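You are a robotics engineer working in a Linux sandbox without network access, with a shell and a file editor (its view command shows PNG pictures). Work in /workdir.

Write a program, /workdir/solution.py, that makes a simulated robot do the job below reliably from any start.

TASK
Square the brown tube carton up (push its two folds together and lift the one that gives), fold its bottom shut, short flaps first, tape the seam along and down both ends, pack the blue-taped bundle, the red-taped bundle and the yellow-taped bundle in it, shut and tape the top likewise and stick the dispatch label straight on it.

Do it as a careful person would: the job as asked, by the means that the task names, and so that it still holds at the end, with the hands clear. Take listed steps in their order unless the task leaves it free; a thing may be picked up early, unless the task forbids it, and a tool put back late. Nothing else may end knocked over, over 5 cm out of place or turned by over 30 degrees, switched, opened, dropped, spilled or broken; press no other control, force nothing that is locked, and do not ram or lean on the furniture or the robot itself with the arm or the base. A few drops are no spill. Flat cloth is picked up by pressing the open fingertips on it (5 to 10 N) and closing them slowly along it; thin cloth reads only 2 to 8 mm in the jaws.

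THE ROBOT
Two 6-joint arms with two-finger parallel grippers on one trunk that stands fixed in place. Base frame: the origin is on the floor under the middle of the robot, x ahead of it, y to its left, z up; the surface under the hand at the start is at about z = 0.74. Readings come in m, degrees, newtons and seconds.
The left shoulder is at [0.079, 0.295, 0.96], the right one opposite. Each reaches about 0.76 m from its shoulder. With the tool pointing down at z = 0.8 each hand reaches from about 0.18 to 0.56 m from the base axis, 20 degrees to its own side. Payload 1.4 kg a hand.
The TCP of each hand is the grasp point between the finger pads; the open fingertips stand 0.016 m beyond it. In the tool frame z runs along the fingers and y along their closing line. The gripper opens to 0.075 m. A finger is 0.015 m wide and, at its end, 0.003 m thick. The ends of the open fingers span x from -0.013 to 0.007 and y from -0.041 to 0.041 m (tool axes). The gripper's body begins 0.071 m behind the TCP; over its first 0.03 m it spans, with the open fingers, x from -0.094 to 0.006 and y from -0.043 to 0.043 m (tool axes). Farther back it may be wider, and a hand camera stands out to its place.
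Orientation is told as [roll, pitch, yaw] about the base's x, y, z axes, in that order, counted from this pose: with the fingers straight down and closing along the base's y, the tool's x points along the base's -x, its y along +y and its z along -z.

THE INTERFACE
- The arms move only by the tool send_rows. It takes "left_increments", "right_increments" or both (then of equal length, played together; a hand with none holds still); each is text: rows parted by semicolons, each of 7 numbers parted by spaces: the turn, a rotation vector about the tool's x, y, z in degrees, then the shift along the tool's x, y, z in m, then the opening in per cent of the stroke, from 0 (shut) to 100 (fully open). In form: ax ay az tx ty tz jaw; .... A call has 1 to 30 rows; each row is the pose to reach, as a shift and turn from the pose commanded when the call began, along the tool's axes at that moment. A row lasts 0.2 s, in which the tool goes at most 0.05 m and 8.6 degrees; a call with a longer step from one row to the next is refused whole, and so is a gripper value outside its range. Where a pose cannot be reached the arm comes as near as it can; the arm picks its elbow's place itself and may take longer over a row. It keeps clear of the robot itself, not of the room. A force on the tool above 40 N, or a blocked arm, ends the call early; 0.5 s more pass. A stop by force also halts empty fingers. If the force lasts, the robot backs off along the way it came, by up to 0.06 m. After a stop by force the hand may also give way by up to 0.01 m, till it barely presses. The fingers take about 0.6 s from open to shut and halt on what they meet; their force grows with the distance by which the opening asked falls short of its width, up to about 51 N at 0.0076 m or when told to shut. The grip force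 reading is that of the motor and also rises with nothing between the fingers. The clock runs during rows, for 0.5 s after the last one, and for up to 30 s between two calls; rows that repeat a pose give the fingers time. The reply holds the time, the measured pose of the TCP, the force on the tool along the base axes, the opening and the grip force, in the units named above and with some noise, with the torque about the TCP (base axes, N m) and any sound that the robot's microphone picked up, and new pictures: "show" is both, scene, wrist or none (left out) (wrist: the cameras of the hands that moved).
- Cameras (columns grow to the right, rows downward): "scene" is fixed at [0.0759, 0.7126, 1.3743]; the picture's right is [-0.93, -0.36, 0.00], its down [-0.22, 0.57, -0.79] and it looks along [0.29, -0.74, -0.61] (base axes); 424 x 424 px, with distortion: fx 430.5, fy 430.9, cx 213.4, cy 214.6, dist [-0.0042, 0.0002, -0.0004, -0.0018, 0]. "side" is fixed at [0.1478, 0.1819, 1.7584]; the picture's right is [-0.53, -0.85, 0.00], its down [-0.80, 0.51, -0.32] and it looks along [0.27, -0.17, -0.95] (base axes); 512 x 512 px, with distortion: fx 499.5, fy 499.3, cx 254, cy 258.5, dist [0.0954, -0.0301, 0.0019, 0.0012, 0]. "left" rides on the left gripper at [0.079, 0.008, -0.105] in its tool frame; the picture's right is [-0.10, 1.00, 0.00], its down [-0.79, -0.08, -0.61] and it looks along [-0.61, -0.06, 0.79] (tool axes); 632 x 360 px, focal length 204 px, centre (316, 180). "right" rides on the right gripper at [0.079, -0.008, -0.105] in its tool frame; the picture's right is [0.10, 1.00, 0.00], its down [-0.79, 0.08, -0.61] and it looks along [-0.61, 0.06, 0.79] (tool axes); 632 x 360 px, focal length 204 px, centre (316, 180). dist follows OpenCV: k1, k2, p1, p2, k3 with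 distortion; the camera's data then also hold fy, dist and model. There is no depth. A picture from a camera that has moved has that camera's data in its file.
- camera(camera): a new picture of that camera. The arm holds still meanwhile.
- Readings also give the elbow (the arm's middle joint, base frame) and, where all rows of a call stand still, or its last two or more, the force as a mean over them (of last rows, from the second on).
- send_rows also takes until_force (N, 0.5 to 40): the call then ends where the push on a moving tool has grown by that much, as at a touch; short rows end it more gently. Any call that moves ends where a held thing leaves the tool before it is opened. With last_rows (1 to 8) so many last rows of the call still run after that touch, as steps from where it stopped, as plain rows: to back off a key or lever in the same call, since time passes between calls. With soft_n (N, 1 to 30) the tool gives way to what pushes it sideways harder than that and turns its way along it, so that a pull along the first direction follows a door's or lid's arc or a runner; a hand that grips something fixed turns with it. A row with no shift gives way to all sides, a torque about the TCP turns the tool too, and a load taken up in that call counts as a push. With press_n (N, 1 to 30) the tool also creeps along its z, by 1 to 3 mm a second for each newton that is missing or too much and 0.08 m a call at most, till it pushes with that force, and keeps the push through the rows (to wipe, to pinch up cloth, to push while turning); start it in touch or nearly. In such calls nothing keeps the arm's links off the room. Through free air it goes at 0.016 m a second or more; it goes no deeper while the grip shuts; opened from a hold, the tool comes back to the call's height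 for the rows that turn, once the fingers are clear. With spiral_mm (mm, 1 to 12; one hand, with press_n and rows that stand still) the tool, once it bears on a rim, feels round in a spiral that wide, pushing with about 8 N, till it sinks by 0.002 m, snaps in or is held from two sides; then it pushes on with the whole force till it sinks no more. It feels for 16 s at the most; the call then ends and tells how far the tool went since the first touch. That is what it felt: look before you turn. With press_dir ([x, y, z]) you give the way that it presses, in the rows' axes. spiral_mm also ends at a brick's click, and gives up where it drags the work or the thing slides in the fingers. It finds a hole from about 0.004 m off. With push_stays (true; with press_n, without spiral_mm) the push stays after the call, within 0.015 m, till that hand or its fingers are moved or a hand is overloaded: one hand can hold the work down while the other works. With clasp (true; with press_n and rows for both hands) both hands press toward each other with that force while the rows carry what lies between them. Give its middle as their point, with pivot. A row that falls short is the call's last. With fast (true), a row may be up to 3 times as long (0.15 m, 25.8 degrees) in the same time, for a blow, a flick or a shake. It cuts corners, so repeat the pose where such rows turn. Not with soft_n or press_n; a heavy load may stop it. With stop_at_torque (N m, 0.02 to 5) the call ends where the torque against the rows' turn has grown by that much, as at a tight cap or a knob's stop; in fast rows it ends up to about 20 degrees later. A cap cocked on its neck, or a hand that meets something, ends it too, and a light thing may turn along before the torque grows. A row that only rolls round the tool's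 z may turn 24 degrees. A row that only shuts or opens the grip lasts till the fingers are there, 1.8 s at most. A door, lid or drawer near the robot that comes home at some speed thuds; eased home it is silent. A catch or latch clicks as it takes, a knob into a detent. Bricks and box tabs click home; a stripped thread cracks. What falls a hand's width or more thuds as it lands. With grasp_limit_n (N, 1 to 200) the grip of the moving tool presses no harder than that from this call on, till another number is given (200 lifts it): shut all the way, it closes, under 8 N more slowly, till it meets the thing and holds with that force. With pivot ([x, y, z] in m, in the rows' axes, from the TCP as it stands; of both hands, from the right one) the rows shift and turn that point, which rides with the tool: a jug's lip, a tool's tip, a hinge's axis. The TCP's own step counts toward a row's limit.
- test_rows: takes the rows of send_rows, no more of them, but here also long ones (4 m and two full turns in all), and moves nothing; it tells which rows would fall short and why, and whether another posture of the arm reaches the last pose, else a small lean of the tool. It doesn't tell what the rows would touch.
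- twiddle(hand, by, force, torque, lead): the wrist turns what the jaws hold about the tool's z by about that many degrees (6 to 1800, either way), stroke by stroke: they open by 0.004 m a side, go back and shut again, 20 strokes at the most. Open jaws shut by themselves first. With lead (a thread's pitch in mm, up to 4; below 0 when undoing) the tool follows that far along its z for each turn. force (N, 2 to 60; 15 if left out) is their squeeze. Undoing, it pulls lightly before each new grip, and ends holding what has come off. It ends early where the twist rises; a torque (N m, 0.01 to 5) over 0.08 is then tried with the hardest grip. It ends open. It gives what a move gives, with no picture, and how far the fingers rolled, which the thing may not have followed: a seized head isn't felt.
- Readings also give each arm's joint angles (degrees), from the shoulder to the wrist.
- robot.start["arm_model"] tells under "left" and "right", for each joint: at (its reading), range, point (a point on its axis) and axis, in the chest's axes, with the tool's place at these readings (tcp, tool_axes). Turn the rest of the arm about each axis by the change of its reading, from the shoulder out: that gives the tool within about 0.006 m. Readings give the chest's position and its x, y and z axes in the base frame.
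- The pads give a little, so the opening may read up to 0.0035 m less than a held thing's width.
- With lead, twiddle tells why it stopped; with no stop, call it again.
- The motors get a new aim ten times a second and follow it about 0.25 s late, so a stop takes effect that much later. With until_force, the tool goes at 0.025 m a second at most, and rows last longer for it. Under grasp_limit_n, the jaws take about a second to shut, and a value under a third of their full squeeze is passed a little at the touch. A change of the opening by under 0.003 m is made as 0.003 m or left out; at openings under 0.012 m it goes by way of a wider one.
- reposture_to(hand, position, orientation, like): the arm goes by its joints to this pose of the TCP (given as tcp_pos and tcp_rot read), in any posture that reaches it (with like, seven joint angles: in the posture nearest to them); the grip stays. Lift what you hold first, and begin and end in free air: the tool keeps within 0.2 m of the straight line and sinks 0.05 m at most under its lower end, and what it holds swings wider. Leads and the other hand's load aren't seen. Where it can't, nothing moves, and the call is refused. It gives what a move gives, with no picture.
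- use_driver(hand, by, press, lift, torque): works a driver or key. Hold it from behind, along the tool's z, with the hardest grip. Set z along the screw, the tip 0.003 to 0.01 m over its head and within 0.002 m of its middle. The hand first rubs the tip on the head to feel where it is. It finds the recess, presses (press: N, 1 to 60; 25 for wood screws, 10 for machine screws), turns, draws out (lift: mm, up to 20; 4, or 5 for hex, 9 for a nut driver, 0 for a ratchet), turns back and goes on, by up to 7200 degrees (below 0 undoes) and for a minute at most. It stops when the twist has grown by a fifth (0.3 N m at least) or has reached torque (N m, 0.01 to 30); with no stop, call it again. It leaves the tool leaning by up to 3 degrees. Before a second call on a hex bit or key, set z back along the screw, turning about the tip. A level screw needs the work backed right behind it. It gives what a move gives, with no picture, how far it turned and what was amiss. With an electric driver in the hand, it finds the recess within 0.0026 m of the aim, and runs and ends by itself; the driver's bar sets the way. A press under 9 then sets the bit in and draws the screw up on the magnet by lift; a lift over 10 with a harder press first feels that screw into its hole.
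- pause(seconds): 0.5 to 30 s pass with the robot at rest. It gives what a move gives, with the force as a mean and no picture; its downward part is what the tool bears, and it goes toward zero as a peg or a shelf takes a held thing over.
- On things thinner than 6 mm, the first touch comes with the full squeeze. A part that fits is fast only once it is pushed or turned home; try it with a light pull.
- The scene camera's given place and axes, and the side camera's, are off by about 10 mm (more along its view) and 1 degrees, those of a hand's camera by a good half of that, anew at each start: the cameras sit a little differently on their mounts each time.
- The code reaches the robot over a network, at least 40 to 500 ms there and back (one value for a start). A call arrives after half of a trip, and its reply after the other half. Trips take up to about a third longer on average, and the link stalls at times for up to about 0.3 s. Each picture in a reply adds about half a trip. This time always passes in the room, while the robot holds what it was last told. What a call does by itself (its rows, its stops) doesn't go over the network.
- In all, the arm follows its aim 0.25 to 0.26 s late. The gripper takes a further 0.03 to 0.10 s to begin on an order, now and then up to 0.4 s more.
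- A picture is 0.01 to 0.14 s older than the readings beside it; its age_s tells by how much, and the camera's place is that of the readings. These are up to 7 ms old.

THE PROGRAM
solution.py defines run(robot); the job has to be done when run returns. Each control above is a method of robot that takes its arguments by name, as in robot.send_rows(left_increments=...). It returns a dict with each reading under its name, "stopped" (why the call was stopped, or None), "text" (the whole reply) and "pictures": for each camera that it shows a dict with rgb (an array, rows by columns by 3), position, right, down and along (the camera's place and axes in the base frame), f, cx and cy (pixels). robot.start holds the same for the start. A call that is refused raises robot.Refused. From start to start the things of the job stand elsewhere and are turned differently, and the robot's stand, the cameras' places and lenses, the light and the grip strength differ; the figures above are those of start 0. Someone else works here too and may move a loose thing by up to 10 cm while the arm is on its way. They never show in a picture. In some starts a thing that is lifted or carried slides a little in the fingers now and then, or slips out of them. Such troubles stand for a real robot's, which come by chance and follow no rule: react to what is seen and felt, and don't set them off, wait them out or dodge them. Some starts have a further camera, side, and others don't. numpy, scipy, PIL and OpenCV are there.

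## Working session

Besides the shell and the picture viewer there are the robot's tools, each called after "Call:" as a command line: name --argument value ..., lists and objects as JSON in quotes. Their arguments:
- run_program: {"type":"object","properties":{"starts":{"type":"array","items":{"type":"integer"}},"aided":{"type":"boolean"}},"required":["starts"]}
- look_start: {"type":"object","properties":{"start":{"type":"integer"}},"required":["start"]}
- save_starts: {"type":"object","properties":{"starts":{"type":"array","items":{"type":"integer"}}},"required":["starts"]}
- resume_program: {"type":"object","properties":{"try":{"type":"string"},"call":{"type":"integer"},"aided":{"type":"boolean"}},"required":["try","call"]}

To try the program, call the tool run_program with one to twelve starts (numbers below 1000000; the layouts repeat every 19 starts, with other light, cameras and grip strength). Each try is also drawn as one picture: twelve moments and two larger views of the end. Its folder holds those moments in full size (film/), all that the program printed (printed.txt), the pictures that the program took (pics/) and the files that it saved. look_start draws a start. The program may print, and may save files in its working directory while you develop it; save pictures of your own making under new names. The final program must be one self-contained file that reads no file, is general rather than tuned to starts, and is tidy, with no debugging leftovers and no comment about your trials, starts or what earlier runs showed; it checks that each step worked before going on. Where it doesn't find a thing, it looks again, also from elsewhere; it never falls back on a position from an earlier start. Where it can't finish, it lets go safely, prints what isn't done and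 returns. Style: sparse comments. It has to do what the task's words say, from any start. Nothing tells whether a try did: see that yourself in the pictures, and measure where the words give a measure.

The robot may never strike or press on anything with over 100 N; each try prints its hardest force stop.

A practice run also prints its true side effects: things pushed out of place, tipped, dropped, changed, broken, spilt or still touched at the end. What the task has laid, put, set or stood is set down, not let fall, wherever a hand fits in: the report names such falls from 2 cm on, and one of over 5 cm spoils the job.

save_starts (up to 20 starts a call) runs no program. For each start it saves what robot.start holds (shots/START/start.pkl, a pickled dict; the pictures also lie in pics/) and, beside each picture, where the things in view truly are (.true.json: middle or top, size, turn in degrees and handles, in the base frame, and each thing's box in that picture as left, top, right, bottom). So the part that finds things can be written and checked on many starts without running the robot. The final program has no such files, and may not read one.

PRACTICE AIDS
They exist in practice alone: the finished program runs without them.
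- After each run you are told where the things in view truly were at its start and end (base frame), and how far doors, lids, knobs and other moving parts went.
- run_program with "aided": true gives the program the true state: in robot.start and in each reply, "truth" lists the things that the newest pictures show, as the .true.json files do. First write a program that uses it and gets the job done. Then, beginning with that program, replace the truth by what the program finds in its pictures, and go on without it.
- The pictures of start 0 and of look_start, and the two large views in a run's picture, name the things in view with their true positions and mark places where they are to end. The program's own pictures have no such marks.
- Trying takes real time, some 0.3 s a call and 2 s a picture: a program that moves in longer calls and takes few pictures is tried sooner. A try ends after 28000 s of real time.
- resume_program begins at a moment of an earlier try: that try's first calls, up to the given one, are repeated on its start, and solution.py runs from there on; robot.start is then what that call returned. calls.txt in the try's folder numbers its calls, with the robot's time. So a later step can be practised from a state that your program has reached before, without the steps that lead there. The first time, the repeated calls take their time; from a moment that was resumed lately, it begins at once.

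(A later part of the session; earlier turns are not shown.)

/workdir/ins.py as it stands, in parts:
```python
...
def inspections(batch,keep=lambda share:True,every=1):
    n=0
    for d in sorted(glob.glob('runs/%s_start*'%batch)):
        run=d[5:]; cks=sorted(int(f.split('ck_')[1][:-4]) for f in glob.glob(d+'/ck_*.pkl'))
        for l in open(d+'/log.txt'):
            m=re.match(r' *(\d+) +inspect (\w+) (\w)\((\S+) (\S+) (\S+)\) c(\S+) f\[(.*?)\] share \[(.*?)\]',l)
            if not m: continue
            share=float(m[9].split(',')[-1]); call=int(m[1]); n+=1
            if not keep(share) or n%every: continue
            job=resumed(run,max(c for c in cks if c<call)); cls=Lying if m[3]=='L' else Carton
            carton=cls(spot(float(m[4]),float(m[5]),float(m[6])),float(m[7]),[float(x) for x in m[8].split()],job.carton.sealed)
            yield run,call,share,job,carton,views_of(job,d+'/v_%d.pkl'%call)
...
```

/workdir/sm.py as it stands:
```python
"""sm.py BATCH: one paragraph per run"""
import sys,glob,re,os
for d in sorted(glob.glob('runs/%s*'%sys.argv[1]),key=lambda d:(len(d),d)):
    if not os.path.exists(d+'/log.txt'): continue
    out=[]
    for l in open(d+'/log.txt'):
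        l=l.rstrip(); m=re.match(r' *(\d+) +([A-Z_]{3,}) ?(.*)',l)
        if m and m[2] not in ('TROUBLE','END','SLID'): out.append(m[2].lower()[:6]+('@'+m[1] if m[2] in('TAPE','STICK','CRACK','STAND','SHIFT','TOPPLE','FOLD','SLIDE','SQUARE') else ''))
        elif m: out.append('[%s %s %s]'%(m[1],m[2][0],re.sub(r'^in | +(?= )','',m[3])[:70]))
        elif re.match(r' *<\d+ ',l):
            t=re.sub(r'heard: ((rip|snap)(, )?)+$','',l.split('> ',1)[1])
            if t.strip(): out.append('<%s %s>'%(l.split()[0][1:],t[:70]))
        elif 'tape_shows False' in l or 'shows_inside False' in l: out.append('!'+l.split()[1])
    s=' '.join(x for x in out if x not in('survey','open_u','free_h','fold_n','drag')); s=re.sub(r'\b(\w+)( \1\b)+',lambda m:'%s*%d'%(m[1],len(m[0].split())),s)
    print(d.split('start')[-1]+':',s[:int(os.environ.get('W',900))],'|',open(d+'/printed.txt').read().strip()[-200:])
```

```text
truly, at the start (base frame, m): brown tube carton middle [0.424, 0.156, 0.742], turned -45.0 degrees; blue-taped bundle middle [0.343, 0.336, 0.758], turned -46.0 degrees; brown tube carton inside top [0.393, 0.124, 0.823], turned -45.0 degrees; red-taped bundle middle [0.293, 0.385, 0.758], turned -45.0 degrees; yellow-taped bundle middle [0.22, 0.469, 0.758], turned 139.0 degrees; dispatch label middle [0.732, 0.166, 0.815], turned -45.0 degrees; brown tube carton left bottom flap middle [0.334, 0.122, 0.748], turned to 0.0 degrees (shut 90.0, open 0.0); brown tube carton front bottom flap middle [0.36, 0.091, 0.742], turned to 0.0 degrees (shut 90.0, open 0.0); brown tube carton left wall middle [0.396, 0.184, 0.748], turned to 2.0 degrees (shut 90.0, open 0.0); brown tube carton back bottom flap middle [0.473, -0.022, 0.751], turned to 0.0 degrees (shut 90.0,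 open 0.0); brown tube carton left top flap middle [0.458, 0.246, 0.748], turned to 0.0 degrees (shut 90.0, open 0.0); brown tube carton back wall middle [0.537, 0.043, 0.751], turned to 178.0 degrees (shut 90.0, open 0.0); leaflet middle [0.611, 0.484, 0.873], turned -45.0 degrees; brown tube carton front top flap middle [0.489, 0.22, 0.742], turned to 0.0 degrees (shut 90.0, open 0.0); brown tube carton back top flap middle [0.602, 0.107, 0.751], turned to 0.0 degrees (shut 90.0, open 0.0)
truly, at the end (base frame, m): brown tube carton middle [0.357, -0.006, 0.792], turned 136.0 degrees; dispatch label middle [0.39, 0.02, 0.845], turned -135.0 degrees; brown tube carton right wall middle [0.327, 0.138, 0.792], turned to 89.8 degrees (shut 90.0, open 0.0); brown tube carton right top flap middle [0.356, 0.11, 0.839], turned to 89.8 degrees (shut 90.0, open 0.0); leaflet middle [0.611, 0.484, 0.873], turned -45.0 degrees; brown tube carton back top flap middle [0.443, 0.083, 0.843], turned to 90.1 degrees (shut 90.0, open 0.0); brown tube carton back wall middle [0.471, 0.112, 0.792], turned to 90.2 degrees (shut 90.0, open 0.0); brown tube carton front top flap middle [0.386, 0.024, 0.843], turned to 90.1 degrees (shut 90.0, open 0.0)
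truly, parts that move: brown tube carton left bottom flap turns from 90 (shut) to 0 (open) degrees: 0 at the start, 0 to 127.9 on the way, 89.7 at the end; brown tube carton front bottom flap turns from 90 (shut) to 0 (open) degrees: 0 at the start, -0.4 to 90.3 on the way, 90 at the end; brown tube carton left wall turns from 90 (shut) to 0 (open) degrees: 2 at the start, 2 to 128.8 on the way, 89.8 at the end; brown tube carton back bottom flap turns from 90 (shut) to 0 (open) degrees: 0 at the start, -6.8 to 90.3 on the way, 90 at the end; brown tube carton left top flap turns from 90 (shut) to 0 (open) degrees: 0 at the start, -3.3 to 109.1 on the way, 89.8 at the end; brown tube carton back wall turns from 90 (shut) to 0 (open) degrees: 178 at the start, 51.2 to 178 on the way, 90.2 at the end; brown tube carton front top flap turns from 90 (shut) to 0 (open) degrees: 0 at the start, -16.2 to 90.3 on the way, 90.1 at the end; brown tube carton back top flap turns from 90 (shut) to 0 (open) degrees: 0 at the start, -13.9 to 90.3 on the way, 90.1 at the end

start 107: the program ran to its end; ended at 1210 s after 721 calls; force stops 0; side effects: none; picture: runs/152_start107/film.png
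truly, at the start (base frame, m): brown tube carton middle [0.259, -0.168, 0.742], turned -91.0 degrees; blue-taped bundle middle [0.517, -0.104, 0.758], turned -2.0 degrees; brown tube carton inside top [0.215, -0.167, 0.823], turned -91.0 degrees; red-taped bundle middle [0.27, 0.018, 0.758], turned 76.0 degrees; yellow-taped bundle middle [0.457, 0.207, 0.758], turned -115.0 degrees; dispatch label middle [0.5, -0.422, 0.815], turned -91.0 degrees; brown tube carton back top flap middle [0.348, -0.329, 0.751], turned to 0.0 degrees (shut 90.0, open 0.0); brown tube carton back wall middle [0.257, -0.328, 0.751], turned to 178.0 degrees (shut 90.0, open 0.0); brown tube carton front top flap middle [0.351, -0.169, 0.742], turned to 0.0 degrees (shut 90.0, open 0.0); brown tube carton left top flap middle [0.347, -0.129, 0.748], turned to 0.0 degrees (shut 90.0, open 0.0); brown tube carton left wall middle [0.26, -0.128, 0.748], turned to 2.0 degrees (shut 90.0, open 0.0); brown tube carton back bottom flap middle [0.166, -0.327, 0.751], turned to 0.0 degrees (shut 90.0, open 0.0); brown tube carton front bottom flap middle [0.168, -0.167, 0.742], turned to 0.0 degrees (shut 90.0, open 0.0); brown tube carton left bottom flap middle [0.172, -0.127, 0.748], turned to 0.0 degrees (shut 90.0, open 0.0); label feeder middle [0.526, -0.422, 0.777], turned -91.0 degrees; blue tape gun middle [0.343, -0.598, 0.769], turned 5.0 degrees
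truly, at the end (base frame, m): brown tube carton middle [0.36, -0.144, 0.792], turned 135.0 degrees; dispatch label middle [0.386, -0.117, 0.845], turned -136.0 degrees; blue tape gun middle [0.344, -0.605, 0.769], turned 3.0 degrees; label feeder middle [0.526, -0.422, 0.777], turned -91.0 degrees; brown tube carton front top flap middle [0.389, -0.115, 0.843], turned to 90.2 degrees (shut 90.0, open 0.0); brown tube carton left top flap middle [0.475, -0.144, 0.839], turned to 89.9 degrees (shut 90.0, open 0.0); brown tube carton left wall middle [0.504, -0.173, 0.792], turned to 89.9 degrees (shut 90.0, open 0.0); brown tube carton front bottom flap middle [0.389, -0.115, 0.742], turned to 90.0 degrees (shut 90.0, open 0.0); brown tube carton right top flap middle [0.361, -0.028, 0.839], turned to 89.9 degrees (shut 90.0, open 0.0); brown tube carton back top flap middle [0.447, -0.057, 0.843], turned to 90.1 degrees (shut 90.0, open 0.0)
truly, parts that move: brown tube carton back top flap turns from 90 (shut) to 0 (open) degrees: 0 at the start, -2.1 to 90.3 on the way, 90.1 at the end; brown tube carton back wall turns from 90 (shut) to 0 (open) degrees: 178 at the start, 60.2 to 178 on the way, 90.1 at the end; brown tube carton front top flap turns from 90 (shut) to 0 (open) degrees: 0 at the start, -4.3 to 90.3 on the way, 90.2 at the end; brown tube carton left top flap turns from 90 (shut) to 0 (open) degrees: 0 at the start, -2 to 102.8 on the way, 89.9 at the end; brown tube carton left wall turns from 90 (shut) to 0 (open) degrees: 2 at the start, 2 to 119.8 on the way, 89.9 at the end; brown tube carton back bottom flap turns from 90 (shut) to 0 (open) degrees: 0 at the start, -12.4 to 90.3 on the way, 90 at the end; brown tube carton front bottom flap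 turns from 90 (shut) to 0 (open) degrees: 0 at the start, -1.5 to 90.3 on the way, 90 at the end; brown tube carton left bottom flap turns from 90 (shut) to 0 (open) degrees: 0 at the start, -0.2 to 102.8 on the way, 89.7 at the end

start 108: the program ran to its end; ended at 1465 s after 744 calls; force stops 0; side effects: none; picture: runs/152_start108/film.png
truly, at the start (base frame, m): brown tube carton middle [0.278, -0.198, 0.742], turned -98.0 degrees; blue-taped bundle middle [0.354, 0.005, 0.758], turned -93.0 degrees; brown tube carton inside top [0.234, -0.192, 0.823], turned -98.0 degrees; red-taped bundle middle [0.38, 0.065, 0.758], turned -90.0 degrees; yellow-taped bundle middle [0.433, 0.158, 0.758], turned -77.0 degrees; dispatch label middle [0.52, -0.439, 0.815], turned -74.0 degrees; brown tube carton front top flap middle [0.368, -0.211, 0.742], turned to 0.0 degrees (shut 90.0, open 0.0); brown tube carton left wall middle [0.283, -0.158, 0.748], turned to 2.0 degrees (shut 90.0, open 0.0); brown tube carton left top flap middle [0.37, -0.171, 0.748], turned to 0.0 degrees (shut 90.0, open 0.0); brown tube carton back wall middle [0.255, -0.356, 0.751], turned to 178.0 degrees (shut 90.0, open 0.0); brown tube carton back top flap middle [0.345, -0.37, 0.751], turned to 0.0 degrees (shut 90.0, open 0.0); brown tube carton front bottom flap middle [0.187, -0.185, 0.742], turned to 0.0 degrees (shut 90.0, open 0.0); brown tube carton left bottom flap middle [0.197, -0.146, 0.748], turned to 0.0 degrees (shut 90.0, open 0.0); brown tube carton back bottom flap middle [0.164, -0.343, 0.751], turned to 0.0 degrees (shut 90.0, open 0.0); label feeder middle [0.545, -0.432, 0.777], turned -74.0 degrees; leaflet middle [0.65, -0.122,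 0.873], turned -94.0 degrees
truly, at the end (base frame, m): brown tube carton middle [0.311, -0.2, 0.792], turned 121.0 degrees; dispatch label middle [0.341, -0.167, 0.845], turned 33.0 degrees; brown tube carton front top flap middle [0.346, -0.179, 0.843], turned to 90.1 degrees (shut 90.0, open 0.0); brown tube carton left top flap middle [0.423, -0.227, 0.839], turned to 89.8 degrees (shut 90.0, open 0.0); brown tube carton left wall middle [0.444, -0.262, 0.792], turned to 89.9 degrees (shut 90.0, open 0.0); blue tape gun middle [0.348, -0.6, 0.769], turned 5.0 degrees; brown tube carton back top flap middle [0.417, -0.137, 0.843], turned to 90.1 degrees (shut 90.0, open 0.0); brown tube carton right top flap middle [0.34, -0.088, 0.839], turned to 89.8 degrees (shut 90.0, open 0.0); label feeder middle [0.545, -0.432, 0.777], turned -74.0 degrees; brown tube carton back wall middle [0.452, -0.116, 0.792], turned to 90.1 degrees (shut 90.0, open 0.0); brown tube carton right wall middle [0.319, -0.053, 0.792], turned to 89.9 degrees (shut 90.0, open 0.0)
truly, parts that move: brown tube carton front top flap turns from 90 (shut) to 0 (open) degrees: 0 at the start, -7.1 to 90.3 on the way, 90.1 at the end; brown tube carton left wall turns from 90 (shut) to 0 (open) degrees: 2 at the start, 2 to 119.5 on the way, 89.9 at the end; brown tube carton left top flap turns from 90 (shut) to 0 (open) degrees: 0 at the start, -0.7 to 106.6 on the way, 89.8 at the end; brown tube carton back wall turns from 90 (shut) to 0 (open) degrees: 178 at the start, 60.5 to 178 on the way, 90.1 at the end; brown tube carton back top flap turns from 90 (shut) to 0 (open) degrees: 0 at the start, -0.3 to 90.3 on the way, 90.1 at the end; brown tube carton front bottom flap turns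 from 90 (shut) to 0 (open) degrees: 0 at the start, -0.4 to 90.3 on the way, 90 at the end; brown tube carton left bottom flap turns from 90 (shut) to 0 (open) degrees: 0 at the start, 0 to 130.9 on the way, 89.7 at the end; brown tube carton back bottom flap turns from 90 (shut) to 0 (open) degrees: 0 at the start, -10.2 to 90.3 on the way, 90 at the end

start 109: the program ran to its end; ended at 1480 s after 834 calls; force stops 0; side effects: none; picture: runs/152_start109/film.png
truly, at the start (base frame, m): brown tube carton middle [0.292, -0.147, 0.742], turned -76.0 degrees; blue-taped bundle middle [0.398, 0.022, 0.758], turned -91.0 degrees; brown tube carton inside top [0.249, -0.158, 0.823], turned -76.0 degrees; red-taped bundle middle [0.347, 0.113, 0.758], turned -91.0 degrees; yellow-taped bundle middle [0.364, 0.231, 0.758], turned -56.0 degrees; dispatch label middle [0.584, -0.354, 0.815], turned -87.0 degrees; brown tube carton back wall middle [0.331, -0.302, 0.751], turned to 178.0 degrees (shut 90.0, open 0.0); brown tube carton back top flap middle [0.42, -0.28, 0.751], turned to 0.0 degrees (shut 90.0, open 0.0); brown tube carton back bottom flap middle [0.242, -0.325, 0.751], turned to 0.0 degrees (shut 90.0, open 0.0); brown tube carton left wall middle [0.282, -0.108, 0.748], turned to 2.0 degrees (shut 90.0, open 0.0); brown tube carton front top flap middle [0.381, -0.125, 0.742], turned to 0.0 degrees (shut 90.0, open 0.0); brown tube carton front bottom flap middle [0.204, -0.169, 0.742], turned to 0.0 degrees (shut 90.0, open 0.0); brown tube carton left top flap middle [0.367, -0.087, 0.748], turned to 0.0 degrees (shut 90.0, open 0.0); brown tube carton left bottom flap middle [0.198, -0.13, 0.748], turned to 0.0 degrees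 (shut 90.0, open 0.0); ball bearing middle [-0.005, 0.43, 0.744], turned 180.0 degrees; blue tape gun middle [0.343, -0.548, 0.769], turned 5.0 degrees
truly, at the end (base frame, m): brown tube carton middle [0.328, -0.187, 0.792], turned 127.0 degrees; dispatch label middle [0.357, -0.158, 0.845], turned -142.0 degrees; blue tape gun middle [0.344, -0.547, 0.769], turned 6.0 degrees; brown tube carton front top flap middle [0.361, -0.163, 0.843], turned to 90.1 degrees (shut 90.0, open 0.0); brown tube carton left top flap middle [0.443, -0.202, 0.839], turned to 89.8 degrees (shut 90.0, open 0.0); brown tube carton left wall middle [0.467, -0.234, 0.792], turned to 89.8 degrees (shut 90.0, open 0.0); brown tube carton back top flap middle [0.426, -0.112, 0.843], turned to 90.1 degrees (shut 90.0, open 0.0); brown tube carton right top flap middle [0.344, -0.073, 0.839], turned to 89.8 degrees (shut 90.0, open 0.0); ball bearing middle [-0.005, 0.43, 0.744], turned 180.0 degrees; ball bearing middle [-0.005, 0.5, 0.744], turned 180.0 degrees; brown tube carton right wall middle [0.32, -0.041, 0.792], turned to 89.8 degrees (shut 90.0, open 0.0); label feeder middle [0.61, -0.352, 0.777], turned -87.0 degrees; brown tube carton back wall middle [0.458, -0.088, 0.792], turned to 90.2 degrees (shut 90.0, open 0.0); fibre vane middle [-0.078, 0.446, 0.755], turned 0.0 degrees; fibre vane middle [-0.078, 0.48, 0.755], turned 0.0 degrees; fibre vane middle [-0.078, 0.514, 0.755], turned 0.0 degrees
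truly, parts that move: brown tube carton back wall turns from 90 (shut) to 0 (open) degrees: 178 at the start, 60.6 to 178 on the way, 90.2 at the end; brown tube carton back top flap turns from 90 (shut) to 0 (open) degrees: 0 at the start, -13.2 to 90.3 on the way, 90.1 at the end; brown tube carton back bottom flap turns from 90 (shut) to 0 (open) degrees: 0 at the start, -10.3 to 90.3 on the way, 90 at the end; brown tube carton left wall turns from 90 (shut) to 0 (open) degrees: 2 at the start, 2 to 119.4 on the way, 89.8 at the end; brown tube carton front top flap turns from 90 (shut) to 0 (open) degrees: 0 at the start, -16.1 to 90.3 on the way, 90.1 at the end; brown tube carton front bottom flap turns from 90 (shut) to 0 (open) degrees: 0 at the start, -13.8 to 90.3 on the way, 90 at the end; brown tube carton left top flap turns from 90 (shut) to 0 (open) degrees: 0 at the start, -1.5 to 103.5 on the way, 89.8 at the end; brown tube carton left bottom flap turns from 90 (shut) to 0 (open) degrees: 0 at the start, 0 to 123.5 on the way, 89.7 at the end

start 110: the program ran to its end; ended at 1445 s after 795 calls; force stops 0; side effects: none; picture: runs/152_start110/film.png
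truly, at the start (base frame, m): brown tube carton middle [0.432, -0.115, 0.742], turned -73.0 degrees; blue-taped bundle middle [0.57, 0.088, 0.758], turned 103.0 degrees; brown tube carton inside top [0.39, -0.129, 0.823], turned -73.0 degrees; red-taped bundle middle [0.53, 0.165, 0.758], turned -90.0 degrees; yellow-taped bundle middle [0.44, 0.263, 0.758], turned -94.0 degrees; dispatch label middle [0.679, -0.331, 0.815], turned -97.0 degrees; brown tube carton back bottom flap middle [0.393, -0.295, 0.751], turned to 0.0 degrees (shut 90.0, open 0.0); brown tube carton back wall middle [0.48, -0.268, 0.751], turned to 178.0 degrees (shut 90.0, open 0.0); brown tube carton front bottom flap middle [0.345, -0.142, 0.742], turned to 0.0 degrees (shut 90.0, open 0.0); brown tube carton left bottom flap middle [0.337, -0.103, 0.748], turned to 0.0 degrees (shut 90.0, open 0.0); brown tube carton left wall middle [0.42, -0.077, 0.748], turned to 2.0 degrees (shut 90.0, open 0.0); brown tube carton back top flap middle [0.567, -0.241, 0.751], turned to 0.0 degrees (shut 90.0, open 0.0); ball bearing middle [0.145, 0.48, 0.744], turned 180.0 degrees; ball bearing middle [0.145, 0.55, 0.744], turned 180.0 degrees; brown tube carton front top flap middle [0.519, -0.088, 0.742], turned to 0.0 degrees (shut 90.0, open 0.0); brown tube carton left top flap middle [0.504, -0.051, 0.748], turned to 0.0 degrees (shut 90.0, open 0.0)
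truly, at the end (base frame, m): brown tube carton middle [0.518, -0.004, 0.792], turned -36.0 degrees; dispatch label middle [0.439, -0.1, 0.845], turned -127.0 degrees; ball bearing middle [0.145, 0.48, 0.744], turned 180.0 degrees; ball bearing middle [0.145, 0.55, 0.744], turned 180.0 degrees; blue tape gun middle [0.491, -0.497, 0.769], turned 6.0 degrees; nylon parts holder middle [0.072, 0.542, 0.756], turned 180.0 degrees; brown tube carton back wall middle [0.421, -0.137, 0.792], turned to 90.1 degrees (shut 90.0, open 0.0); brown tube carton back top flap middle [0.445, -0.104, 0.843], turned to 89.9 degrees (shut 90.0, open 0.0); brown tube carton right top flap middle [0.535, -0.118, 0.839], turned to 89.9 degrees (shut 90.0, open 0.0); brown tube carton back bottom flap middle [0.445, -0.104, 0.742], turned to 90.0 degrees (shut 90.0, open 0.0); brown tube carton left top flap middle [0.404, -0.023, 0.839], turned to 89.9 degrees (shut 90.0, open 0.0); brown tube carton front top flap middle [0.494, -0.037, 0.843], turned to 90.2 degrees (shut 90.0, open 0.0)
truly, parts that move: brown tube carton back bottom flap turns from 90 (shut) to 0 (open) degrees: 0 at the start, -9.5 to 90.3 on the way, 90 at the end; brown tube carton back wall turns from 90 (shut) to 0 (open) degrees: 178 at the start, 61.3 to 178 on the way, 90.1 at the end; brown tube carton front bottom flap turns from 90 (shut) to 0 (open) degrees: 0 at the start, -2.3 to 90.3 on the way, 90 at the end; brown tube carton left bottom flap turns from 90 (shut) to 0 (open) degrees: 0 at the start, -1.5 to 132.1 on the way, 89.7 at the end; brown tube carton left wall turns from 90 (shut) to 0 (open) degrees: 2 at the start, 2 to 118.7 on the way, 89.9 at the end; brown tube carton back top flap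 turns from 90 (shut) to 0 (open) degrees: 0 at the start, -16.1 to 90.3 on the way, 89.9 at the end; brown tube carton front top flap turns from 90 (shut) to 0 (open) degrees: 0 at the start, -4.2 to 90.3 on the way, 90.2 at the end; brown tube carton left top flap turns from 90 (shut) to 0 (open) degrees: 0 at the start, -1.1 to 128.6 on the way, 89.9 at the end

start 111: the program ran to its end; ended at 1248 s after 706 calls; force stops 0; side effects: none; picture: runs/152_start111/film.png
truly, at the start (base frame, m): brown tube carton middle [0.417, -0.134, 0.742], turned -90.0 degrees; blue-taped bundle middle [0.507, 0.038, 0.758], turned 95.0 degrees; brown tube carton inside top [0.372, -0.134, 0.823], turned -90.0 degrees; red-taped bundle middle [0.532, 0.106, 0.758], turned -89.0 degrees; yellow-taped bundle middle [0.55, 0.195, 0.758], turned 77.0 degrees; dispatch label middle [0.654, -0.363, 0.815], turned -109.0 degrees; brown tube carton back bottom flap middle [0.325, -0.294, 0.751], turned to 0.0 degrees (shut 90.0, open 0.0); brown tube carton back wall middle [0.416, -0.294, 0.751], turned to 178.0 degrees (shut 90.0, open 0.0); brown tube carton front bottom flap middle [0.326, -0.134, 0.742], turned to 0.0 degrees (shut 90.0, open 0.0); brown tube carton left bottom flap middle [0.33, -0.094, 0.748], turned to 0.0 degrees (shut 90.0, open 0.0); ball bearing middle [0.145, 0.43, 0.744], turned 180.0 degrees; ball bearing middle [0.145, 0.5, 0.744], turned 180.0 degrees; brown tube carton left wall middle [0.417, -0.094, 0.748], turned to 2.0 degrees (shut 90.0, open 0.0); brown tube carton back top flap middle [0.508, -0.294, 0.751], turned to 0.0 degrees (shut 90.0, open 0.0); slotted rotor middle [0.072, 0.564, 0.785], turned 0.0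 degrees; brown tube carton front top flap middle [0.508, -0.134, 0.742], turned to 0.0 degrees (shut 90.0, open 0.0)
truly, at the end (base frame, m): brown tube carton middle [0.507, 0.005, 0.792], turned -34.0 degrees; dispatch label middle [0.437, -0.091, 0.845], turned -125.0 degrees; ball bearing middle [0.145, 0.43, 0.744], turned 180.0 degrees; ball bearing middle [0.145, 0.5, 0.744], turned 180.0 degrees; slotted rotor middle [0.072, 0.564, 0.785], turned 0.0 degrees; nylon parts holder middle [0.072, 0.492, 0.756], turned 180.0 degrees; brown tube carton back wall middle [0.415, -0.13, 0.792], turned to 90.1 degrees (shut 90.0, open 0.0); blue tape gun middle [0.493, -0.547, 0.769], turned 6.0 degrees; brown tube carton back top flap middle [0.438, -0.097, 0.843], turned to 90.0 degrees (shut 90.0, open 0.0); brown tube carton right top flap middle [0.529, -0.108, 0.839], turned to 89.9 degrees (shut 90.0, open 0.0); brown tube carton left top flap middle [0.394, -0.017, 0.839], turned to 89.9 degrees (shut 90.0, open 0.0); brown tube carton right wall middle [0.562, -0.131, 0.792], turned to 89.9 degrees (shut 90.0, open 0.0); brown tube carton front top flap middle [0.484, -0.028, 0.843], turned to 90.2 degrees (shut 90.0, open 0.0)
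truly, parts that move: brown tube carton back bottom flap turns from 90 (shut) to 0 (open) degrees: 0 at the start, -8.6 to 90.3 on the way, 90 at the end; brown tube carton back wall turns from 90 (shut) to 0 (open) degrees: 178 at the start, 63.3 to 178 on the way, 90.1 at the end; brown tube carton front bottom flap turns from 90 (shut) to 0 (open) degrees: 0 at the start, -0.6 to 90.3 on the way, 90 at the end; brown tube carton left bottom flap turns from 90 (shut) to 0 (open) degrees: 0 at the start, 0 to 133.2 on the way, 89.7 at the end; brown tube carton left wall turns from 90 (shut) to 0 (open) degrees: 2 at the start, 2 to 116.7 on the way, 89.9 at the end; brown tube carton back top flap turns from 90 (shut) to 0 (open) degrees: 0 at the start, -1.1 to 90.3 on the way, 90 at the end; brown tube carton front top flap turns from 90 (shut) to 0 (open) degrees: 0 at the start, -3.2 to 90.3 on the way, 90.2 at the end; brown tube carton left top flap turns from 90 (shut) to 0 (open) degrees: 0 at the start, -1.2 to 131.2 on the way, 89.9 at the end

start 112: the program ran to its end; ended at 1633 s after 834 calls; force stops 0; side effects: none; picture: runs/152_start112/film.png
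truly, at the start (base frame, m): brown tube carton middle [0.36, -0.09, 0.742], turned -90.0 degrees; blue-taped bundle middle [0.376, 0.097, 0.758], turned -97.0 degrees; brown tube carton inside top [0.315, -0.09, 0.823], turned -90.0 degrees; red-taped bundle middle [0.348, 0.184, 0.758], turned 96.0 degrees; yellow-taped bundle middle [0.426, 0.324, 0.758], turned 135.0 degrees; dispatch label middle [0.585, -0.3, 0.815], turned -90.0 degrees; brown tube carton left bottom flap middle [0.273, -0.05, 0.748], turned to 0.0 degrees (shut 90.0, open 0.0); brown tube carton front bottom flap middle [0.269, -0.09, 0.742], turned to 0.0 degrees (shut 90.0, open 0.0); brown tube carton left wall middle [0.36, -0.05, 0.748], turned to 2.0 degrees (shut 90.0, open 0.0); brown tube carton back bottom flap middle [0.269, -0.25, 0.751], turned to 0.0 degrees (shut 90.0, open 0.0); brown tube carton back wall middle [0.36, -0.25, 0.751], turned to 178.0 degrees (shut 90.0, open 0.0); brown tube carton left top flap middle [0.447, -0.05, 0.748], turned to 0.0 degrees (shut 90.0, open 0.0); brown tube carton front top flap middle [0.451, -0.09, 0.742], turned to 0.0 degrees (shut 90.0, open 0.0); brown tube carton right bottom flap middle [0.272, -0.29, 0.745], turned to -0.0 degrees (shut 90.0, open 0.0); brown tube carton right wall middle [0.36, -0.29, 0.745], turned to 2.0 degrees (shut 90.0, open 0.0); brown tube carton back top flap middle [0.451, -0.25, 0.751], turned to 0.0 degrees (shut 90.0, open 0.0)
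truly, at the end (base frame, m): brown tube carton middle [0.401, -0.141, 0.792], turned 147.0 degrees; dispatch label middle [0.422, -0.102, 0.845], turned -125.0 degrees; blue tape gun middle [0.394, -0.496, 0.769], turned 6.0 degrees; ball bearing middle [0.045, 0.48, 0.744], turned 180.0 degrees; brown tube carton front top flap middle [0.424, -0.107, 0.843], turned to 90.1 degrees (shut 90.0, open 0.0); brown tube carton left top flap middle [0.514, -0.117, 0.839], turned to 89.8 degrees (shut 90.0, open 0.0); brown tube carton right top flap middle [0.378, -0.028, 0.839], turned to 89.8 degrees (shut 90.0, open 0.0); label feeder middle [0.611, -0.3, 0.777], turned -90.0 degrees; brown tube carton left wall middle [0.548, -0.139, 0.792], turned to 89.8 degrees (shut 90.0, open 0.0); brown tube carton back top flap middle [0.468, -0.038, 0.843], turned to 90.1 degrees (shut 90.0, open 0.0); brown tube carton right wall middle [0.344, -0.006, 0.792], turned to 89.8 degrees (shut 90.0, open 0.0)
truly, parts that move: brown tube carton left bottom flap turns from 90 (shut) to 0 (open) degrees: 0 at the start, 0 to 111.7 on the way, 89.7 at the end; brown tube carton front bottom flap turns from 90 (shut) to 0 (open) degrees: 0 at the start, -11.2 to 90.3 on the way, 90 at the end; brown tube carton left wall turns from 90 (shut) to 0 (open) degrees: 2 at the start, 2 to 120.7 on the way, 89.8 at the end; brown tube carton back bottom flap turns from 90 (shut) to 0 (open) degrees: 0 at the start, -9.9 to 90.3 on the way, 90 at the end; brown tube carton back wall turns from 90 (shut) to 0 (open) degrees: 178 at the start, 59.3 to 178 on the way, 90.2 at the end; brown tube carton left top flap turns from 90 (shut) to 0 (open) degrees: 0 at the start, -3.7 to 104 on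 the way, 89.8 at the end; brown tube carton front top flap turns from 90 (shut) to 0 (open) degrees: 0 at the start, -5 to 90.3 on the way, 90.1 at the end; brown tube carton right bottom flap turns from 90 (shut) to 0 (open) degrees: -0 at the start, -0 to 115.1 on the way, 89.7 at the end

start 113: the program ran to its end; ended at 1367 s after 749 calls; force stops 0; side effects: none; picture: runs/152_start113/film.png
truly, at the start (base frame, m): brown tube carton middle [0.362, -0.19, 0.742], turned -74.0 degrees; blue-taped bundle middle [0.498, 0.016, 0.758], turned 1.0 degrees; brown tube carton inside top [0.319, -0.203, 0.823], turned -74.0 degrees; red-taped bundle middle [0.367, 0.262, 0.758], turned -99.0 degrees; yellow-taped bundle middle [0.265, 0.121, 0.758], turned -70.0 degrees; dispatch label middle [0.605, -0.357, 0.815], turned -72.0 degrees; brown tube carton left bottom flap middle [0.267, -0.176, 0.748], turned to 0.0 degrees (shut 90.0, open 0.0); brown tube carton left wall middle [0.351, -0.151, 0.748], turned to 2.0 degrees (shut 90.0, open 0.0); brown tube carton front bottom flap middle [0.275, -0.216, 0.742], turned to 0.0 degrees (shut 90.0, open 0.0); brown tube carton back wall middle [0.407, -0.343, 0.751], turned to 178.0 degrees (shut 90.0, open 0.0); brown tube carton back bottom flap middle [0.32, -0.369, 0.751], turned to 0.0 degrees (shut 90.0, open 0.0); brown tube carton left top flap middle [0.435, -0.127, 0.748], turned to 0.0 degrees (shut 90.0, open 0.0); brown tube carton front top flap middle [0.45, -0.164, 0.742], turned to 0.0 degrees (shut 90.0, open 0.0); brown tube carton right bottom flap middle [0.335, -0.407, 0.745], turned to -0.0 degrees (shut 90.0, open 0.0); brown tube carton back top flap middle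 [0.495, -0.318, 0.751], turned to 0.0 degrees (shut 90.0, open 0.0); blue tape gun middle [0.343, -0.548, 0.769], turned 5.0 degrees
truly, at the end (base frame, m): brown tube carton middle [0.33, -0.189, 0.792], turned 125.0 degrees; dispatch label middle [0.355, -0.145, 0.845], turned 37.0 degrees; blue tape gun middle [0.343, -0.543, 0.769], turned 7.0 degrees; brown tube carton front top flap middle [0.363, -0.165, 0.843], turned to 90.1 degrees (shut 90.0, open 0.0); brown tube carton left top flap middle [0.443, -0.207, 0.839], turned to 89.8 degrees (shut 90.0, open 0.0); brown tube carton left wall middle [0.467, -0.24, 0.792], turned to 89.8 degrees (shut 90.0, open 0.0); brown tube carton back top flap middle [0.43, -0.117, 0.843], turned to 90.1 degrees (shut 90.0, open 0.0); brown tube carton right top flap middle [0.349, -0.075, 0.839], turned to 89.9 degrees (shut 90.0, open 0.0); brown tube carton back wall middle [0.463, -0.094, 0.792], turned to 90.2 degrees (shut 90.0, open 0.0); brown tube carton right wall middle [0.326, -0.042, 0.792], turned to 89.8 degrees (shut 90.0, open 0.0); label feeder middle [0.63, -0.349, 0.777], turned -72.0 degrees; nylon parts holder middle [-0.078, 0.492, 0.756], turned 180.0 degrees
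truly, parts that move: brown tube carton left bottom flap turns from 90 (shut) to 0 (open) degrees: 0 at the start, 0 to 105.8 on the way, 89.7 at the end; brown tube carton left wall turns from 90 (shut) to 0 (open) degrees: 2 at the start, 2 to 120.3 on the way, 89.8 at the end; brown tube carton front bottom flap turns from 90 (shut) to 0 (open) degrees: 0 at the start, -1.6 to 90.3 on the way, 90 at the end; brown tube carton back wall turns from 90 (shut) to 0 (open) degrees: 178 at the start, 59.7 to 178 on the way, 90.2 at the end; brown tube carton back bottom flap turns from 90 (shut) to 0 (open) degrees: 0 at the start, -12.8 to 90.3 on the way, 90 at the end; brown tube carton left top flap turns from 90 (shut) to 0 (open) degrees: 0 at the start, -2.7 to 103.7 on the way, 89.8 at the end; brown tube carton front top flap turns from 90 (shut) to 0 (open) degrees: 0 at the start, -5.7 to 90.3 on the way, 90.1 at the end; brown tube carton right bottom flap turns from 90 (shut) to 0 (open) degrees: -0 at the start, -0 to 90 on the way, 89.7 at the end

start 114: the program ran to its end; ended at 1401 s after 748 calls; force stops 0; side effects: none; picture: runs/152_start114/film.png
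truly, at the start (base frame, m): brown tube carton middle [0.345, -0.054, 0.742], turned -101.0 degrees; blue-taped bundle middle [0.341, 0.131, 0.758], turned -95.0 degrees; brown tube carton inside top [0.301, -0.046, 0.823], turned -101.0 degrees; red-taped bundle middle [0.407, 0.256, 0.758], turned -101.0 degrees; yellow-taped bundle middle [0.415, 0.342, 0.758], turned 91.0 degrees; dispatch label middle [0.518, -0.234, 0.815], turned -88.0 degrees; brown tube carton left wall middle [0.352, -0.015, 0.748], turned to 2.0 degrees (shut 90.0, open 0.0); brown tube carton front bottom flap middle [0.255, -0.037, 0.742], turned to 0.0 degrees (shut 90.0, open 0.0); brown tube carton left bottom flap middle [0.267, 0.002, 0.748], turned to 0.0 degrees (shut 90.0, open 0.0); brown tube carton back wall middle [0.315, -0.211, 0.751], turned to 178.0 degrees (shut 90.0, open 0.0); brown tube carton front top flap middle [0.434, -0.071, 0.742], turned to 0.0 degrees (shut 90.0, open 0.0); brown tube carton left top flap middle [0.438, -0.031, 0.748], turned to 0.0 degrees (shut 90.0, open 0.0); brown tube carton back bottom flap middle [0.225, -0.194, 0.751], turned to 0.0 degrees (shut 90.0, open 0.0); brown tube carton back top flap middle [0.404, -0.228, 0.751], turned to 0.0 degrees (shut 90.0, open 0.0); label feeder middle [0.544, -0.233, 0.777], turned -88.0 degrees; leaflet middle [0.652, 0.084, 0.873], turned -92.0 degrees
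truly, at the end (base frame, m): brown tube carton middle [0.343, -0.12, 0.792], turned 144.0 degrees; dispatch label middle [0.365, -0.085, 0.845], turned -128.0 degrees; blue tape gun middle [0.344, -0.444, 0.769], turned 5.0 degrees; brown tube carton front top flap middle [0.367, -0.087, 0.843], turned to 90.1 degrees (shut 90.0, open 0.0); brown tube carton left top flap middle [0.457, -0.102, 0.839], turned to 89.8 degrees (shut 90.0, open 0.0); label feeder middle [0.544, -0.233, 0.777], turned -88.0 degrees; brown tube carton left wall middle [0.49, -0.126, 0.792], turned to 89.9 degrees (shut 90.0, open 0.0); brown tube carton front bottom flap middle [0.367, -0.087, 0.742], turned to 90.0 degrees (shut 90.0, open 0.0); brown tube carton right top flap middle [0.326, -0.006, 0.839], turned to 89.8 degrees (shut 90.0, open 0.0); brown tube carton back top flap middle [0.416, -0.021, 0.843], turned to 90.1 degrees (shut 90.0, open 0.0); brown tube carton right wall middle [0.293, 0.018, 0.792], turned to 89.9 degrees (shut 90.0, open 0.0)
truly, parts that move: brown tube carton left wall turns from 90 (shut) to 0 (open) degrees: 2 at the start, 2 to 121.4 on the way, 89.9 at the end; brown tube carton front bottom flap turns from 90 (shut) to 0 (open) degrees: 0 at the start, -1 to 90.3 on the way, 90 at the end; brown tube carton left bottom flap turns from 90 (shut) to 0 (open) degrees: 0 at the start, 0 to 134.6 on the way, 89.7 at the end; brown tube carton back wall turns from 90 (shut) to 0 (open) degrees: 178 at the start, 58.6 to 178 on the way, 90.1 at the end; brown tube carton front top flap turns from 90 (shut) to 0 (open) degrees: 0 at the start, -5.2 to 90.3 on the way, 90.1 at the end; brown tube carton left top flap turns from 90 (shut) to 0 (open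) degrees: 0 at the start, -6 to 105 on the way, 89.8 at the end; brown tube carton back bottom flap turns from 90 (shut) to 0 (open) degrees: 0 at the start, -15.3 to 90.3 on the way, 90 at the end; brown tube carton back top flap turns from 90 (shut) to 0 (open) degrees: 0 at the start, -2.8 to 90.3 on the way, 90.1 at the end
```

```bash
cd /workdir; W=520 python3 sm.py 152 | head -c 7000; python3 th.py 152 | cut -c1-200; cat runs/152_start*/printed.txt | head -20; ls runs/152_start103/film
```

```text
103: park*3 slide@103 crack@118 square@147 stand@166 crease spread crease haul trap roll_i haul flatte tape@307 turn_g lay_ta slide@403 topple@417 stand@433 put_in*3 crease <522 the left wrist leant on something, up to 5 N> spread crease trap roll_i haul flatte tape@624 lay_ta stick@701 slide@701 take_l lay_la wipe finish turn_g [781 E t=1356 cpu=232 MB=228] | 
104: park*3 slide@103 crack@119 square@143 stand@163 crease <183 the left wrist leant on something, up to 5 N> crease trap roll_i haul flatte tape@278 lay_ta slide@357 topple@372 stand@388 put_in*3 spread crease*2 trap roll_i haul flatte tape@590 lay_ta stick@668 take_l lay_la wipe finish [717 E t=1523 cpu=170 MB=278] | 
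105: park*3 slide@101 crack@117 square@145 stand@164 crease <184 the left wrist leant on something, up to 12 N | stopped in row 21 (lef> [184 T move: a move was cut short (stopped in row 21 (left hand): the arm] crease trap roll_i haul flatte tape@275 [275 T tape: the carton leaves no room for the gun] tape@283 turn_g lay_ta slide@378 topple@392 <393 left hand out of reach, approached as far as the arm can: row 1 (row 1> [393 T move: a move was cut short (out of reach)] <394 REFUSED it found no way there; nothing moved> | 
106: park*3 slide@103 slide@118 crack@131 square@157 stand@176 crease*2 trap roll_i haul flatte tape@281 turn_g lay_ta slide@376 topple@390 stand@406 put_in*3 <486 the left forearm leant on something, up to 4 N> <487 the left forearm leant on something, up to 4 N> crease [497 T crease: a short flap has caught on a long one] spread*2 crease*2 haul trap roll_i haul flatte tape@659 turn_g lay_ta stick@753 slide@753 take_l lay_la wipe finish turn_g [834 E t=1633 cpu=218 MB=274] | 
107: park*3 slide@121 crack@137 <162 stopped in row 8 (right hand): the held thing left the tool; the comma> square@169 stand@191 crease <211 the left wrist leant on something, up to 6 N> crease trap roll_i haul flatte tape@301 lay_ta slide@382 topple@396 stand@412 put_in*3 crease*2 trap roll_i haul flatte tape@592 lay_ta stick@670 take_l lay_la wipe finish [721 E t=1210 cpu=167 MB=254] | 
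108: park*3 slide@102 crack@118 square@146 stand@165 crease*2 trap roll_i haul flatte tape@270 lay_ta slide@350 topple@364 stand@386 put_in <422 the left forearm leant on something, up to 4 N> put_in*2 crease*2 trap roll_i haul flatte haul*2 tape@621 lay_ta stick@696 take_l lay_la wipe finish [744 E t=1464 cpu=201 MB=250] | 
109: park*3 slide@102 crack@117 square@143 <155 stopped in row 21 (right hand): the held thing left the tool; the comm> stand@166 crease spread*2 crease trap roll_i haul flatte tape@313 turn_g lay_ta slide@409 topple@423 stand@445 put_in*3 spread*2 crease*2 trap roll_i haul*2 flatte tape@682 lay_ta stick@757 take_l*2 lay_la wipe finish turn_g [834 E t=1479 cpu=199 MB=276] | 
110: park*3 slide@102 crack@117 square@144 stand@164 spread crease*2 trap roll_i haul flatte tape@295 turn_g lay_ta <338 stopped in row 2 (left hand): the arm was blocked (hand on something o> [338 T move: a move was cut short (stopped in row 2 (left hand): the arm] tape@357 lay_ta topple@436 stand@452 put_in*3 spread crease*2 trap roll_i haul flatte tape@654 lay_ta stick@730 take_l lay_la wipe finish turn_g [795 E t=1445 cpu=181 MB=275] | 
111: park*3 slide@104 crack@119 square@146 stand@166 crease <187 the left wrist leant on something, up to 6 N> <188 the left wrist leant on something, up to 4 N> crease trap roll_i haul flatte tape@272 turn_g lay_ta topple@367 stand@383 put_in <418 the left forearm leant on something, up to 4 N> <419 the left forearm leant on something, up to 5 N> put_in*2 crease*2 trap roll_i haul flatte tape@564 lay_ta stick@641 take_l lay_la wipe finish turn_g [706 E t=1248 cpu=162 MB=249] | 
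112: park*3 slide@103 crack@118 <140 stopped in row 8 (right hand): the held thing left the tool; the comma> square@147 stand@168 crease spread crease trap roll_i haul flatte tape@298 turn_g lay_ta [393 T lay_tape: the tape does not run along the seam and down both ends] tape@402 lay_ta slide@477 topple@491 stand@507 put_in*3 crease*2 trap roll_i haul flatte tape@692 lay_ta stick@768 take_l lay_la wipe finish turn_g [834 E t=1633 cpu=185 MB=231] | 
113: park*3 slide@103 crack@119 square@147 stand@166 crease*2 trap roll_i haul flatte tape@271 turn_g lay_ta slide@366 topple@380 stand@402 put_in*3 crease*2 trap roll_i haul flatte haul tape@608 lay_ta stick@685 take_l lay_la wipe finish turn_g [749 E t=1367 cpu=201 MB=250] | 
114: park*3 slide@101 crack@116 square@145 stand@164 spread crease*2 trap roll_i haul flatte tape@285 turn_g lay_ta slide@381 topple@395 stand@417 put_in*3 crease*2 trap roll_i haul flatte tape@603 lay_ta <645 left hand out of reach, approached as far as the arm can: row 7 (row 7> [645 T move: a move was cut short (out of reach)] stick@682 take_l lay_la wipe finish turn_g [748 E t=1401 cpu=199 MB=254] | 
103@334 BU(0.411 -0.022 152.6) H15/14 r y1 r >9 r y0 H12/12 r y-4 r r y-1 H-0/7 rr rr y3 r r H17/16 y-1 r y2 r r y1 s True
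103@635 up(0.417 -0.003 145.7) H15/15 r y-2 r r y2 H13/13 r y2 r r y0 H-1/3 rr rr y-2 rr r H14/16 y-4 r y-2 r rsr y-4 s True
104@289 BU(0.384 -0.168 141.6) H18/18 r y3 r r y5 H13/13 r y-1 r rr y3 H-0/8 rr rr y5 rr H15/16 y2 r y8 r r y5 s True
104@602 up(0.380 -0.185 126.9) H16/17 r y5 r r y4 H14/13 r y1 r r y3 H-0/3 rrr r y3 rr r H14/15 y4 r y8 r rsr y6 s True
105@310 BU(0.352 -0.194 134.6) H18/19 y12 r r y13 H14/14 r y9 r r y10 H-3/8 rr rr y13 rr r H15/15 y12 r y13 r r y13 s True
105@686 up(0.339 -0.162 114.1) H15/16 r y8 r r y10 H14/13 r y9 r r y7 H-0/7 rr rr y-2 r H4/5 y0 r y15 >22 y26 sr r s False
105@772 up(0.347 -0.181 114.8) H14/15 r y9 r r y10 H14/14 r y13 r r y9 H-1/7 rr rr y6 r H3/4 y6 r y13 rr y9 s True
106@308 BU(0.511 -0.031 155.1) H14/14 r y1 r >5 r y2 >4 H13/12 r y1 r r y0 H-0/5 rr rr y-3 rr H15/16 y-10 r y-4 r r y-10 s True
106@688 up(0.515 0.007 155.1) H14/13 r y-2 r y0 H13/12 r y4 r r y-2 H-1/8 r rr y-4 rr H15/16 y-9 r y-1 r r y-8 s True
107@313 BU(0.421 -0.072 151.5) H19/19 y1 r r y1 H13/15 r y-3 r r y1 H-0/7 rrr rr y4 r r H16/14 y4 r y9 r r y4 s True
107@604 up(0.429 -0.087 135.5) H15/17 r y0 r r y2 H14/13 r y-2 r r y0 H-1/8 rr r y4 rr r H15/16 y2 r y8 r rsr y8 srs True
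108@281 BU(0.376 -0.183 139.9) H18/19 y8 r r y8 H14/13 r y3 r r y5 H1/10 r rr y10 rr r H14/14 y1 r y-2 r r y1 s True
108@632 up(0.389 -0.146 122.2) H16/15 r y5 r r y5 H14/13 r y5 r r y0 H0/7 rr rr y-4 r r H4/6 y-9 r y-2 >4 r r y-5 sr s True
109@340 BU(0.388 -0.183 136.4) H15/15 r y-1 >6 r >17 r y-2 H12/12 r y-3 r r y-1 H-0/7 r rr y1 rr H14/13 y0 r y6 r r y3 s True
109@693 up(0.394 -0.141 127.0) H15/15 r y1 r y6 r H14/13 r y12 r r y7 H-1/6 rr rr y2 rr H14/15 y-2 r y11 r r y6 sr s True
110@367 BU(0.450 -0.075 151.0) H13/13 y3 >17 r r y2 H12/12 r y-4 r r y1 H0/6 rr rr y5 r r H14/15 y6 r y9 r r y6 s True
110@665 up(0.461 -0.083 144.2) H15/17 r y-1 r r y3 H14/14 r y-1 r r y3 H-2/6 rr rr y6 rr r H13/15 y11 r y11 r rsr y10 s True
111@299 BU(0.453 -0.069 152.4) H16/15 y4 r >22 r y3 H12/13 r y-5 r r y2 H-1/10 rr rr y9 r r H15/17 y8 r y12 r r y10 s True
111@575 up(0.457 -0.076 145.5) H16/15 r y7 r r y11 H13/14 r y5 r r y8 H0/2 r rr y10 rr r H14/17 y9 r y14 r rsr y9 s True
112@325 BU(0.449 -0.046 154.4) H15/14 y1 r >12 y1 H13/13 r y-8 r r y-2 H-1/8 rr rr y4 r r H16/16 y3 r y6 r r y2 s False
112@412 BU(0.440 -0.042 153.0) H15/13 r y4 >27 r y0 r H13/11 r y-6 r r y-1 H-0/9 rr rr y12 r r H16/17 y10 r y11 r r y12 s True
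112@703 up(0.451 -0.074 146.3) H15/18 r y1 r r y3 H14/14 r r y4 r r y3 H-0/10 rrr rr y2 r r H15/15 y2 r y4 r r y1 sr sr s True
113@298 BU(0.400 -0.120 145.1) H18/18 y4 r r y7 H14/14 r y2 r r y4 H-0/8 rrr rr y10 r r H16/15 y6 r y10 r r y7 s True
113@619 up(0.398 -0.141 126.8) H16/15 r y5 r r y10 H14/13 r y9 r r y9 H-0/6 rr rr y11 rr r H13/14 y9 r y11 r rsr y11 s True
114@312 BU(0.406 -0.006 156.2) H17/16 y-3 rr y-2 >5 r H13/12 r y-9 r r y-3 r H-1/5 rr rr y8 rr H18/18 y10 y16 r r y12 s True
114@614 up(0.400 -0.064 142.6) H16/17 r y1 r r y5 H14/15 r y2 r r y6 T H-1/5 rrr r y9 rr r H14/15 y11 r y14 r rsr y11 srs True
00_0s.png
01_197s.png
02_413s.png
03_628s.png
04_795s.png
05_914s.png
06_987s.png
07_1073s.png
08_1223s.png
09_1261s.png
10_1283s.png
11_1356s.png
```

```bash
cd /workdir; cat > p.py <<'E'
import sys, glob, cv2, numpy as np
b=sys.argv[1]
ims=[]
for r in sorted(glob.glob('runs/%s_start*'%b), key=lambda r:int(r.split('start')[1])):
    fs=sorted(glob.glob(r+'/pics/*_right.png'), key=lambda f:int(f.split('/')[-1].split('_')[0]))
    f=sorted(glob.glob(r+'/film/*.png'))[-1]
    im=cv2.imread(f); im=cv2.resize(im,(480,int(480*im.shape[0]/im.shape[1])),interpolation=cv2.INTER_AREA)
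    cv2.putText(im,r.split('start')[1],(3,16),0,0.6,(0,255,255),2); ims.append(im)
while len(ims)%4: ims.append(0*ims[0])
cv2.imwrite('v/a.png',np.vstack([np.hstack(ims[i:i+4]) for i in range(0,len(ims),4)]))
E
cp p.py ends.py; ./py ends.py 152; W=1500 python3 sm.py 152 | grep "^105" | cut -c480-1500; grep -h "leant" runs/152_start*/log.txt | cut -c1-160 | head -20
```

```text
 REFUSED it found no way there; nothing moved> <397 left hand out of reach, approached as far as the arm can: row 1 (row 1> [397 T move: a move was cut short (out of reach)] topple@402 stand@419 put_in*3 crease [510 T crease: a short flap has caught on a long one] spread*2 crease*2 trap roll_i haul flatte haul tape@675 lay_ta [753 T lay_tape: the tape does not run along the seam and down both ends] tape@762 lay_ta stick@833 slide@833 take_l lay_la wipe finish turn_g [914 E t=1655 cpu=257 MB=270] | 
   <522 send_rows> the left wrist leant on something, up to 5 N
   <183 send_rows> the left wrist leant on something, up to 5 N
   <184 send_rows> the left wrist leant on something, up to 12 N | stopped in row 21 (left hand): the arm was blocked (hand on something outside); th
   <486 send_rows> the left forearm leant on something, up to 4 N
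   <487 send_rows> the left forearm leant on something, up to 4 N
   <211 send_rows> the left wrist leant on something, up to 6 N
   <422 send_rows> the left forearm leant on something, up to 4 N
   <187 send_rows> the left wrist leant on something, up to 6 N
   <188 send_rows> the left wrist leant on something, up to 4 N
   <418 send_rows> the left forearm leant on something, up to 4 N
   <419 send_rows> the left forearm leant on something, up to 5 N
```

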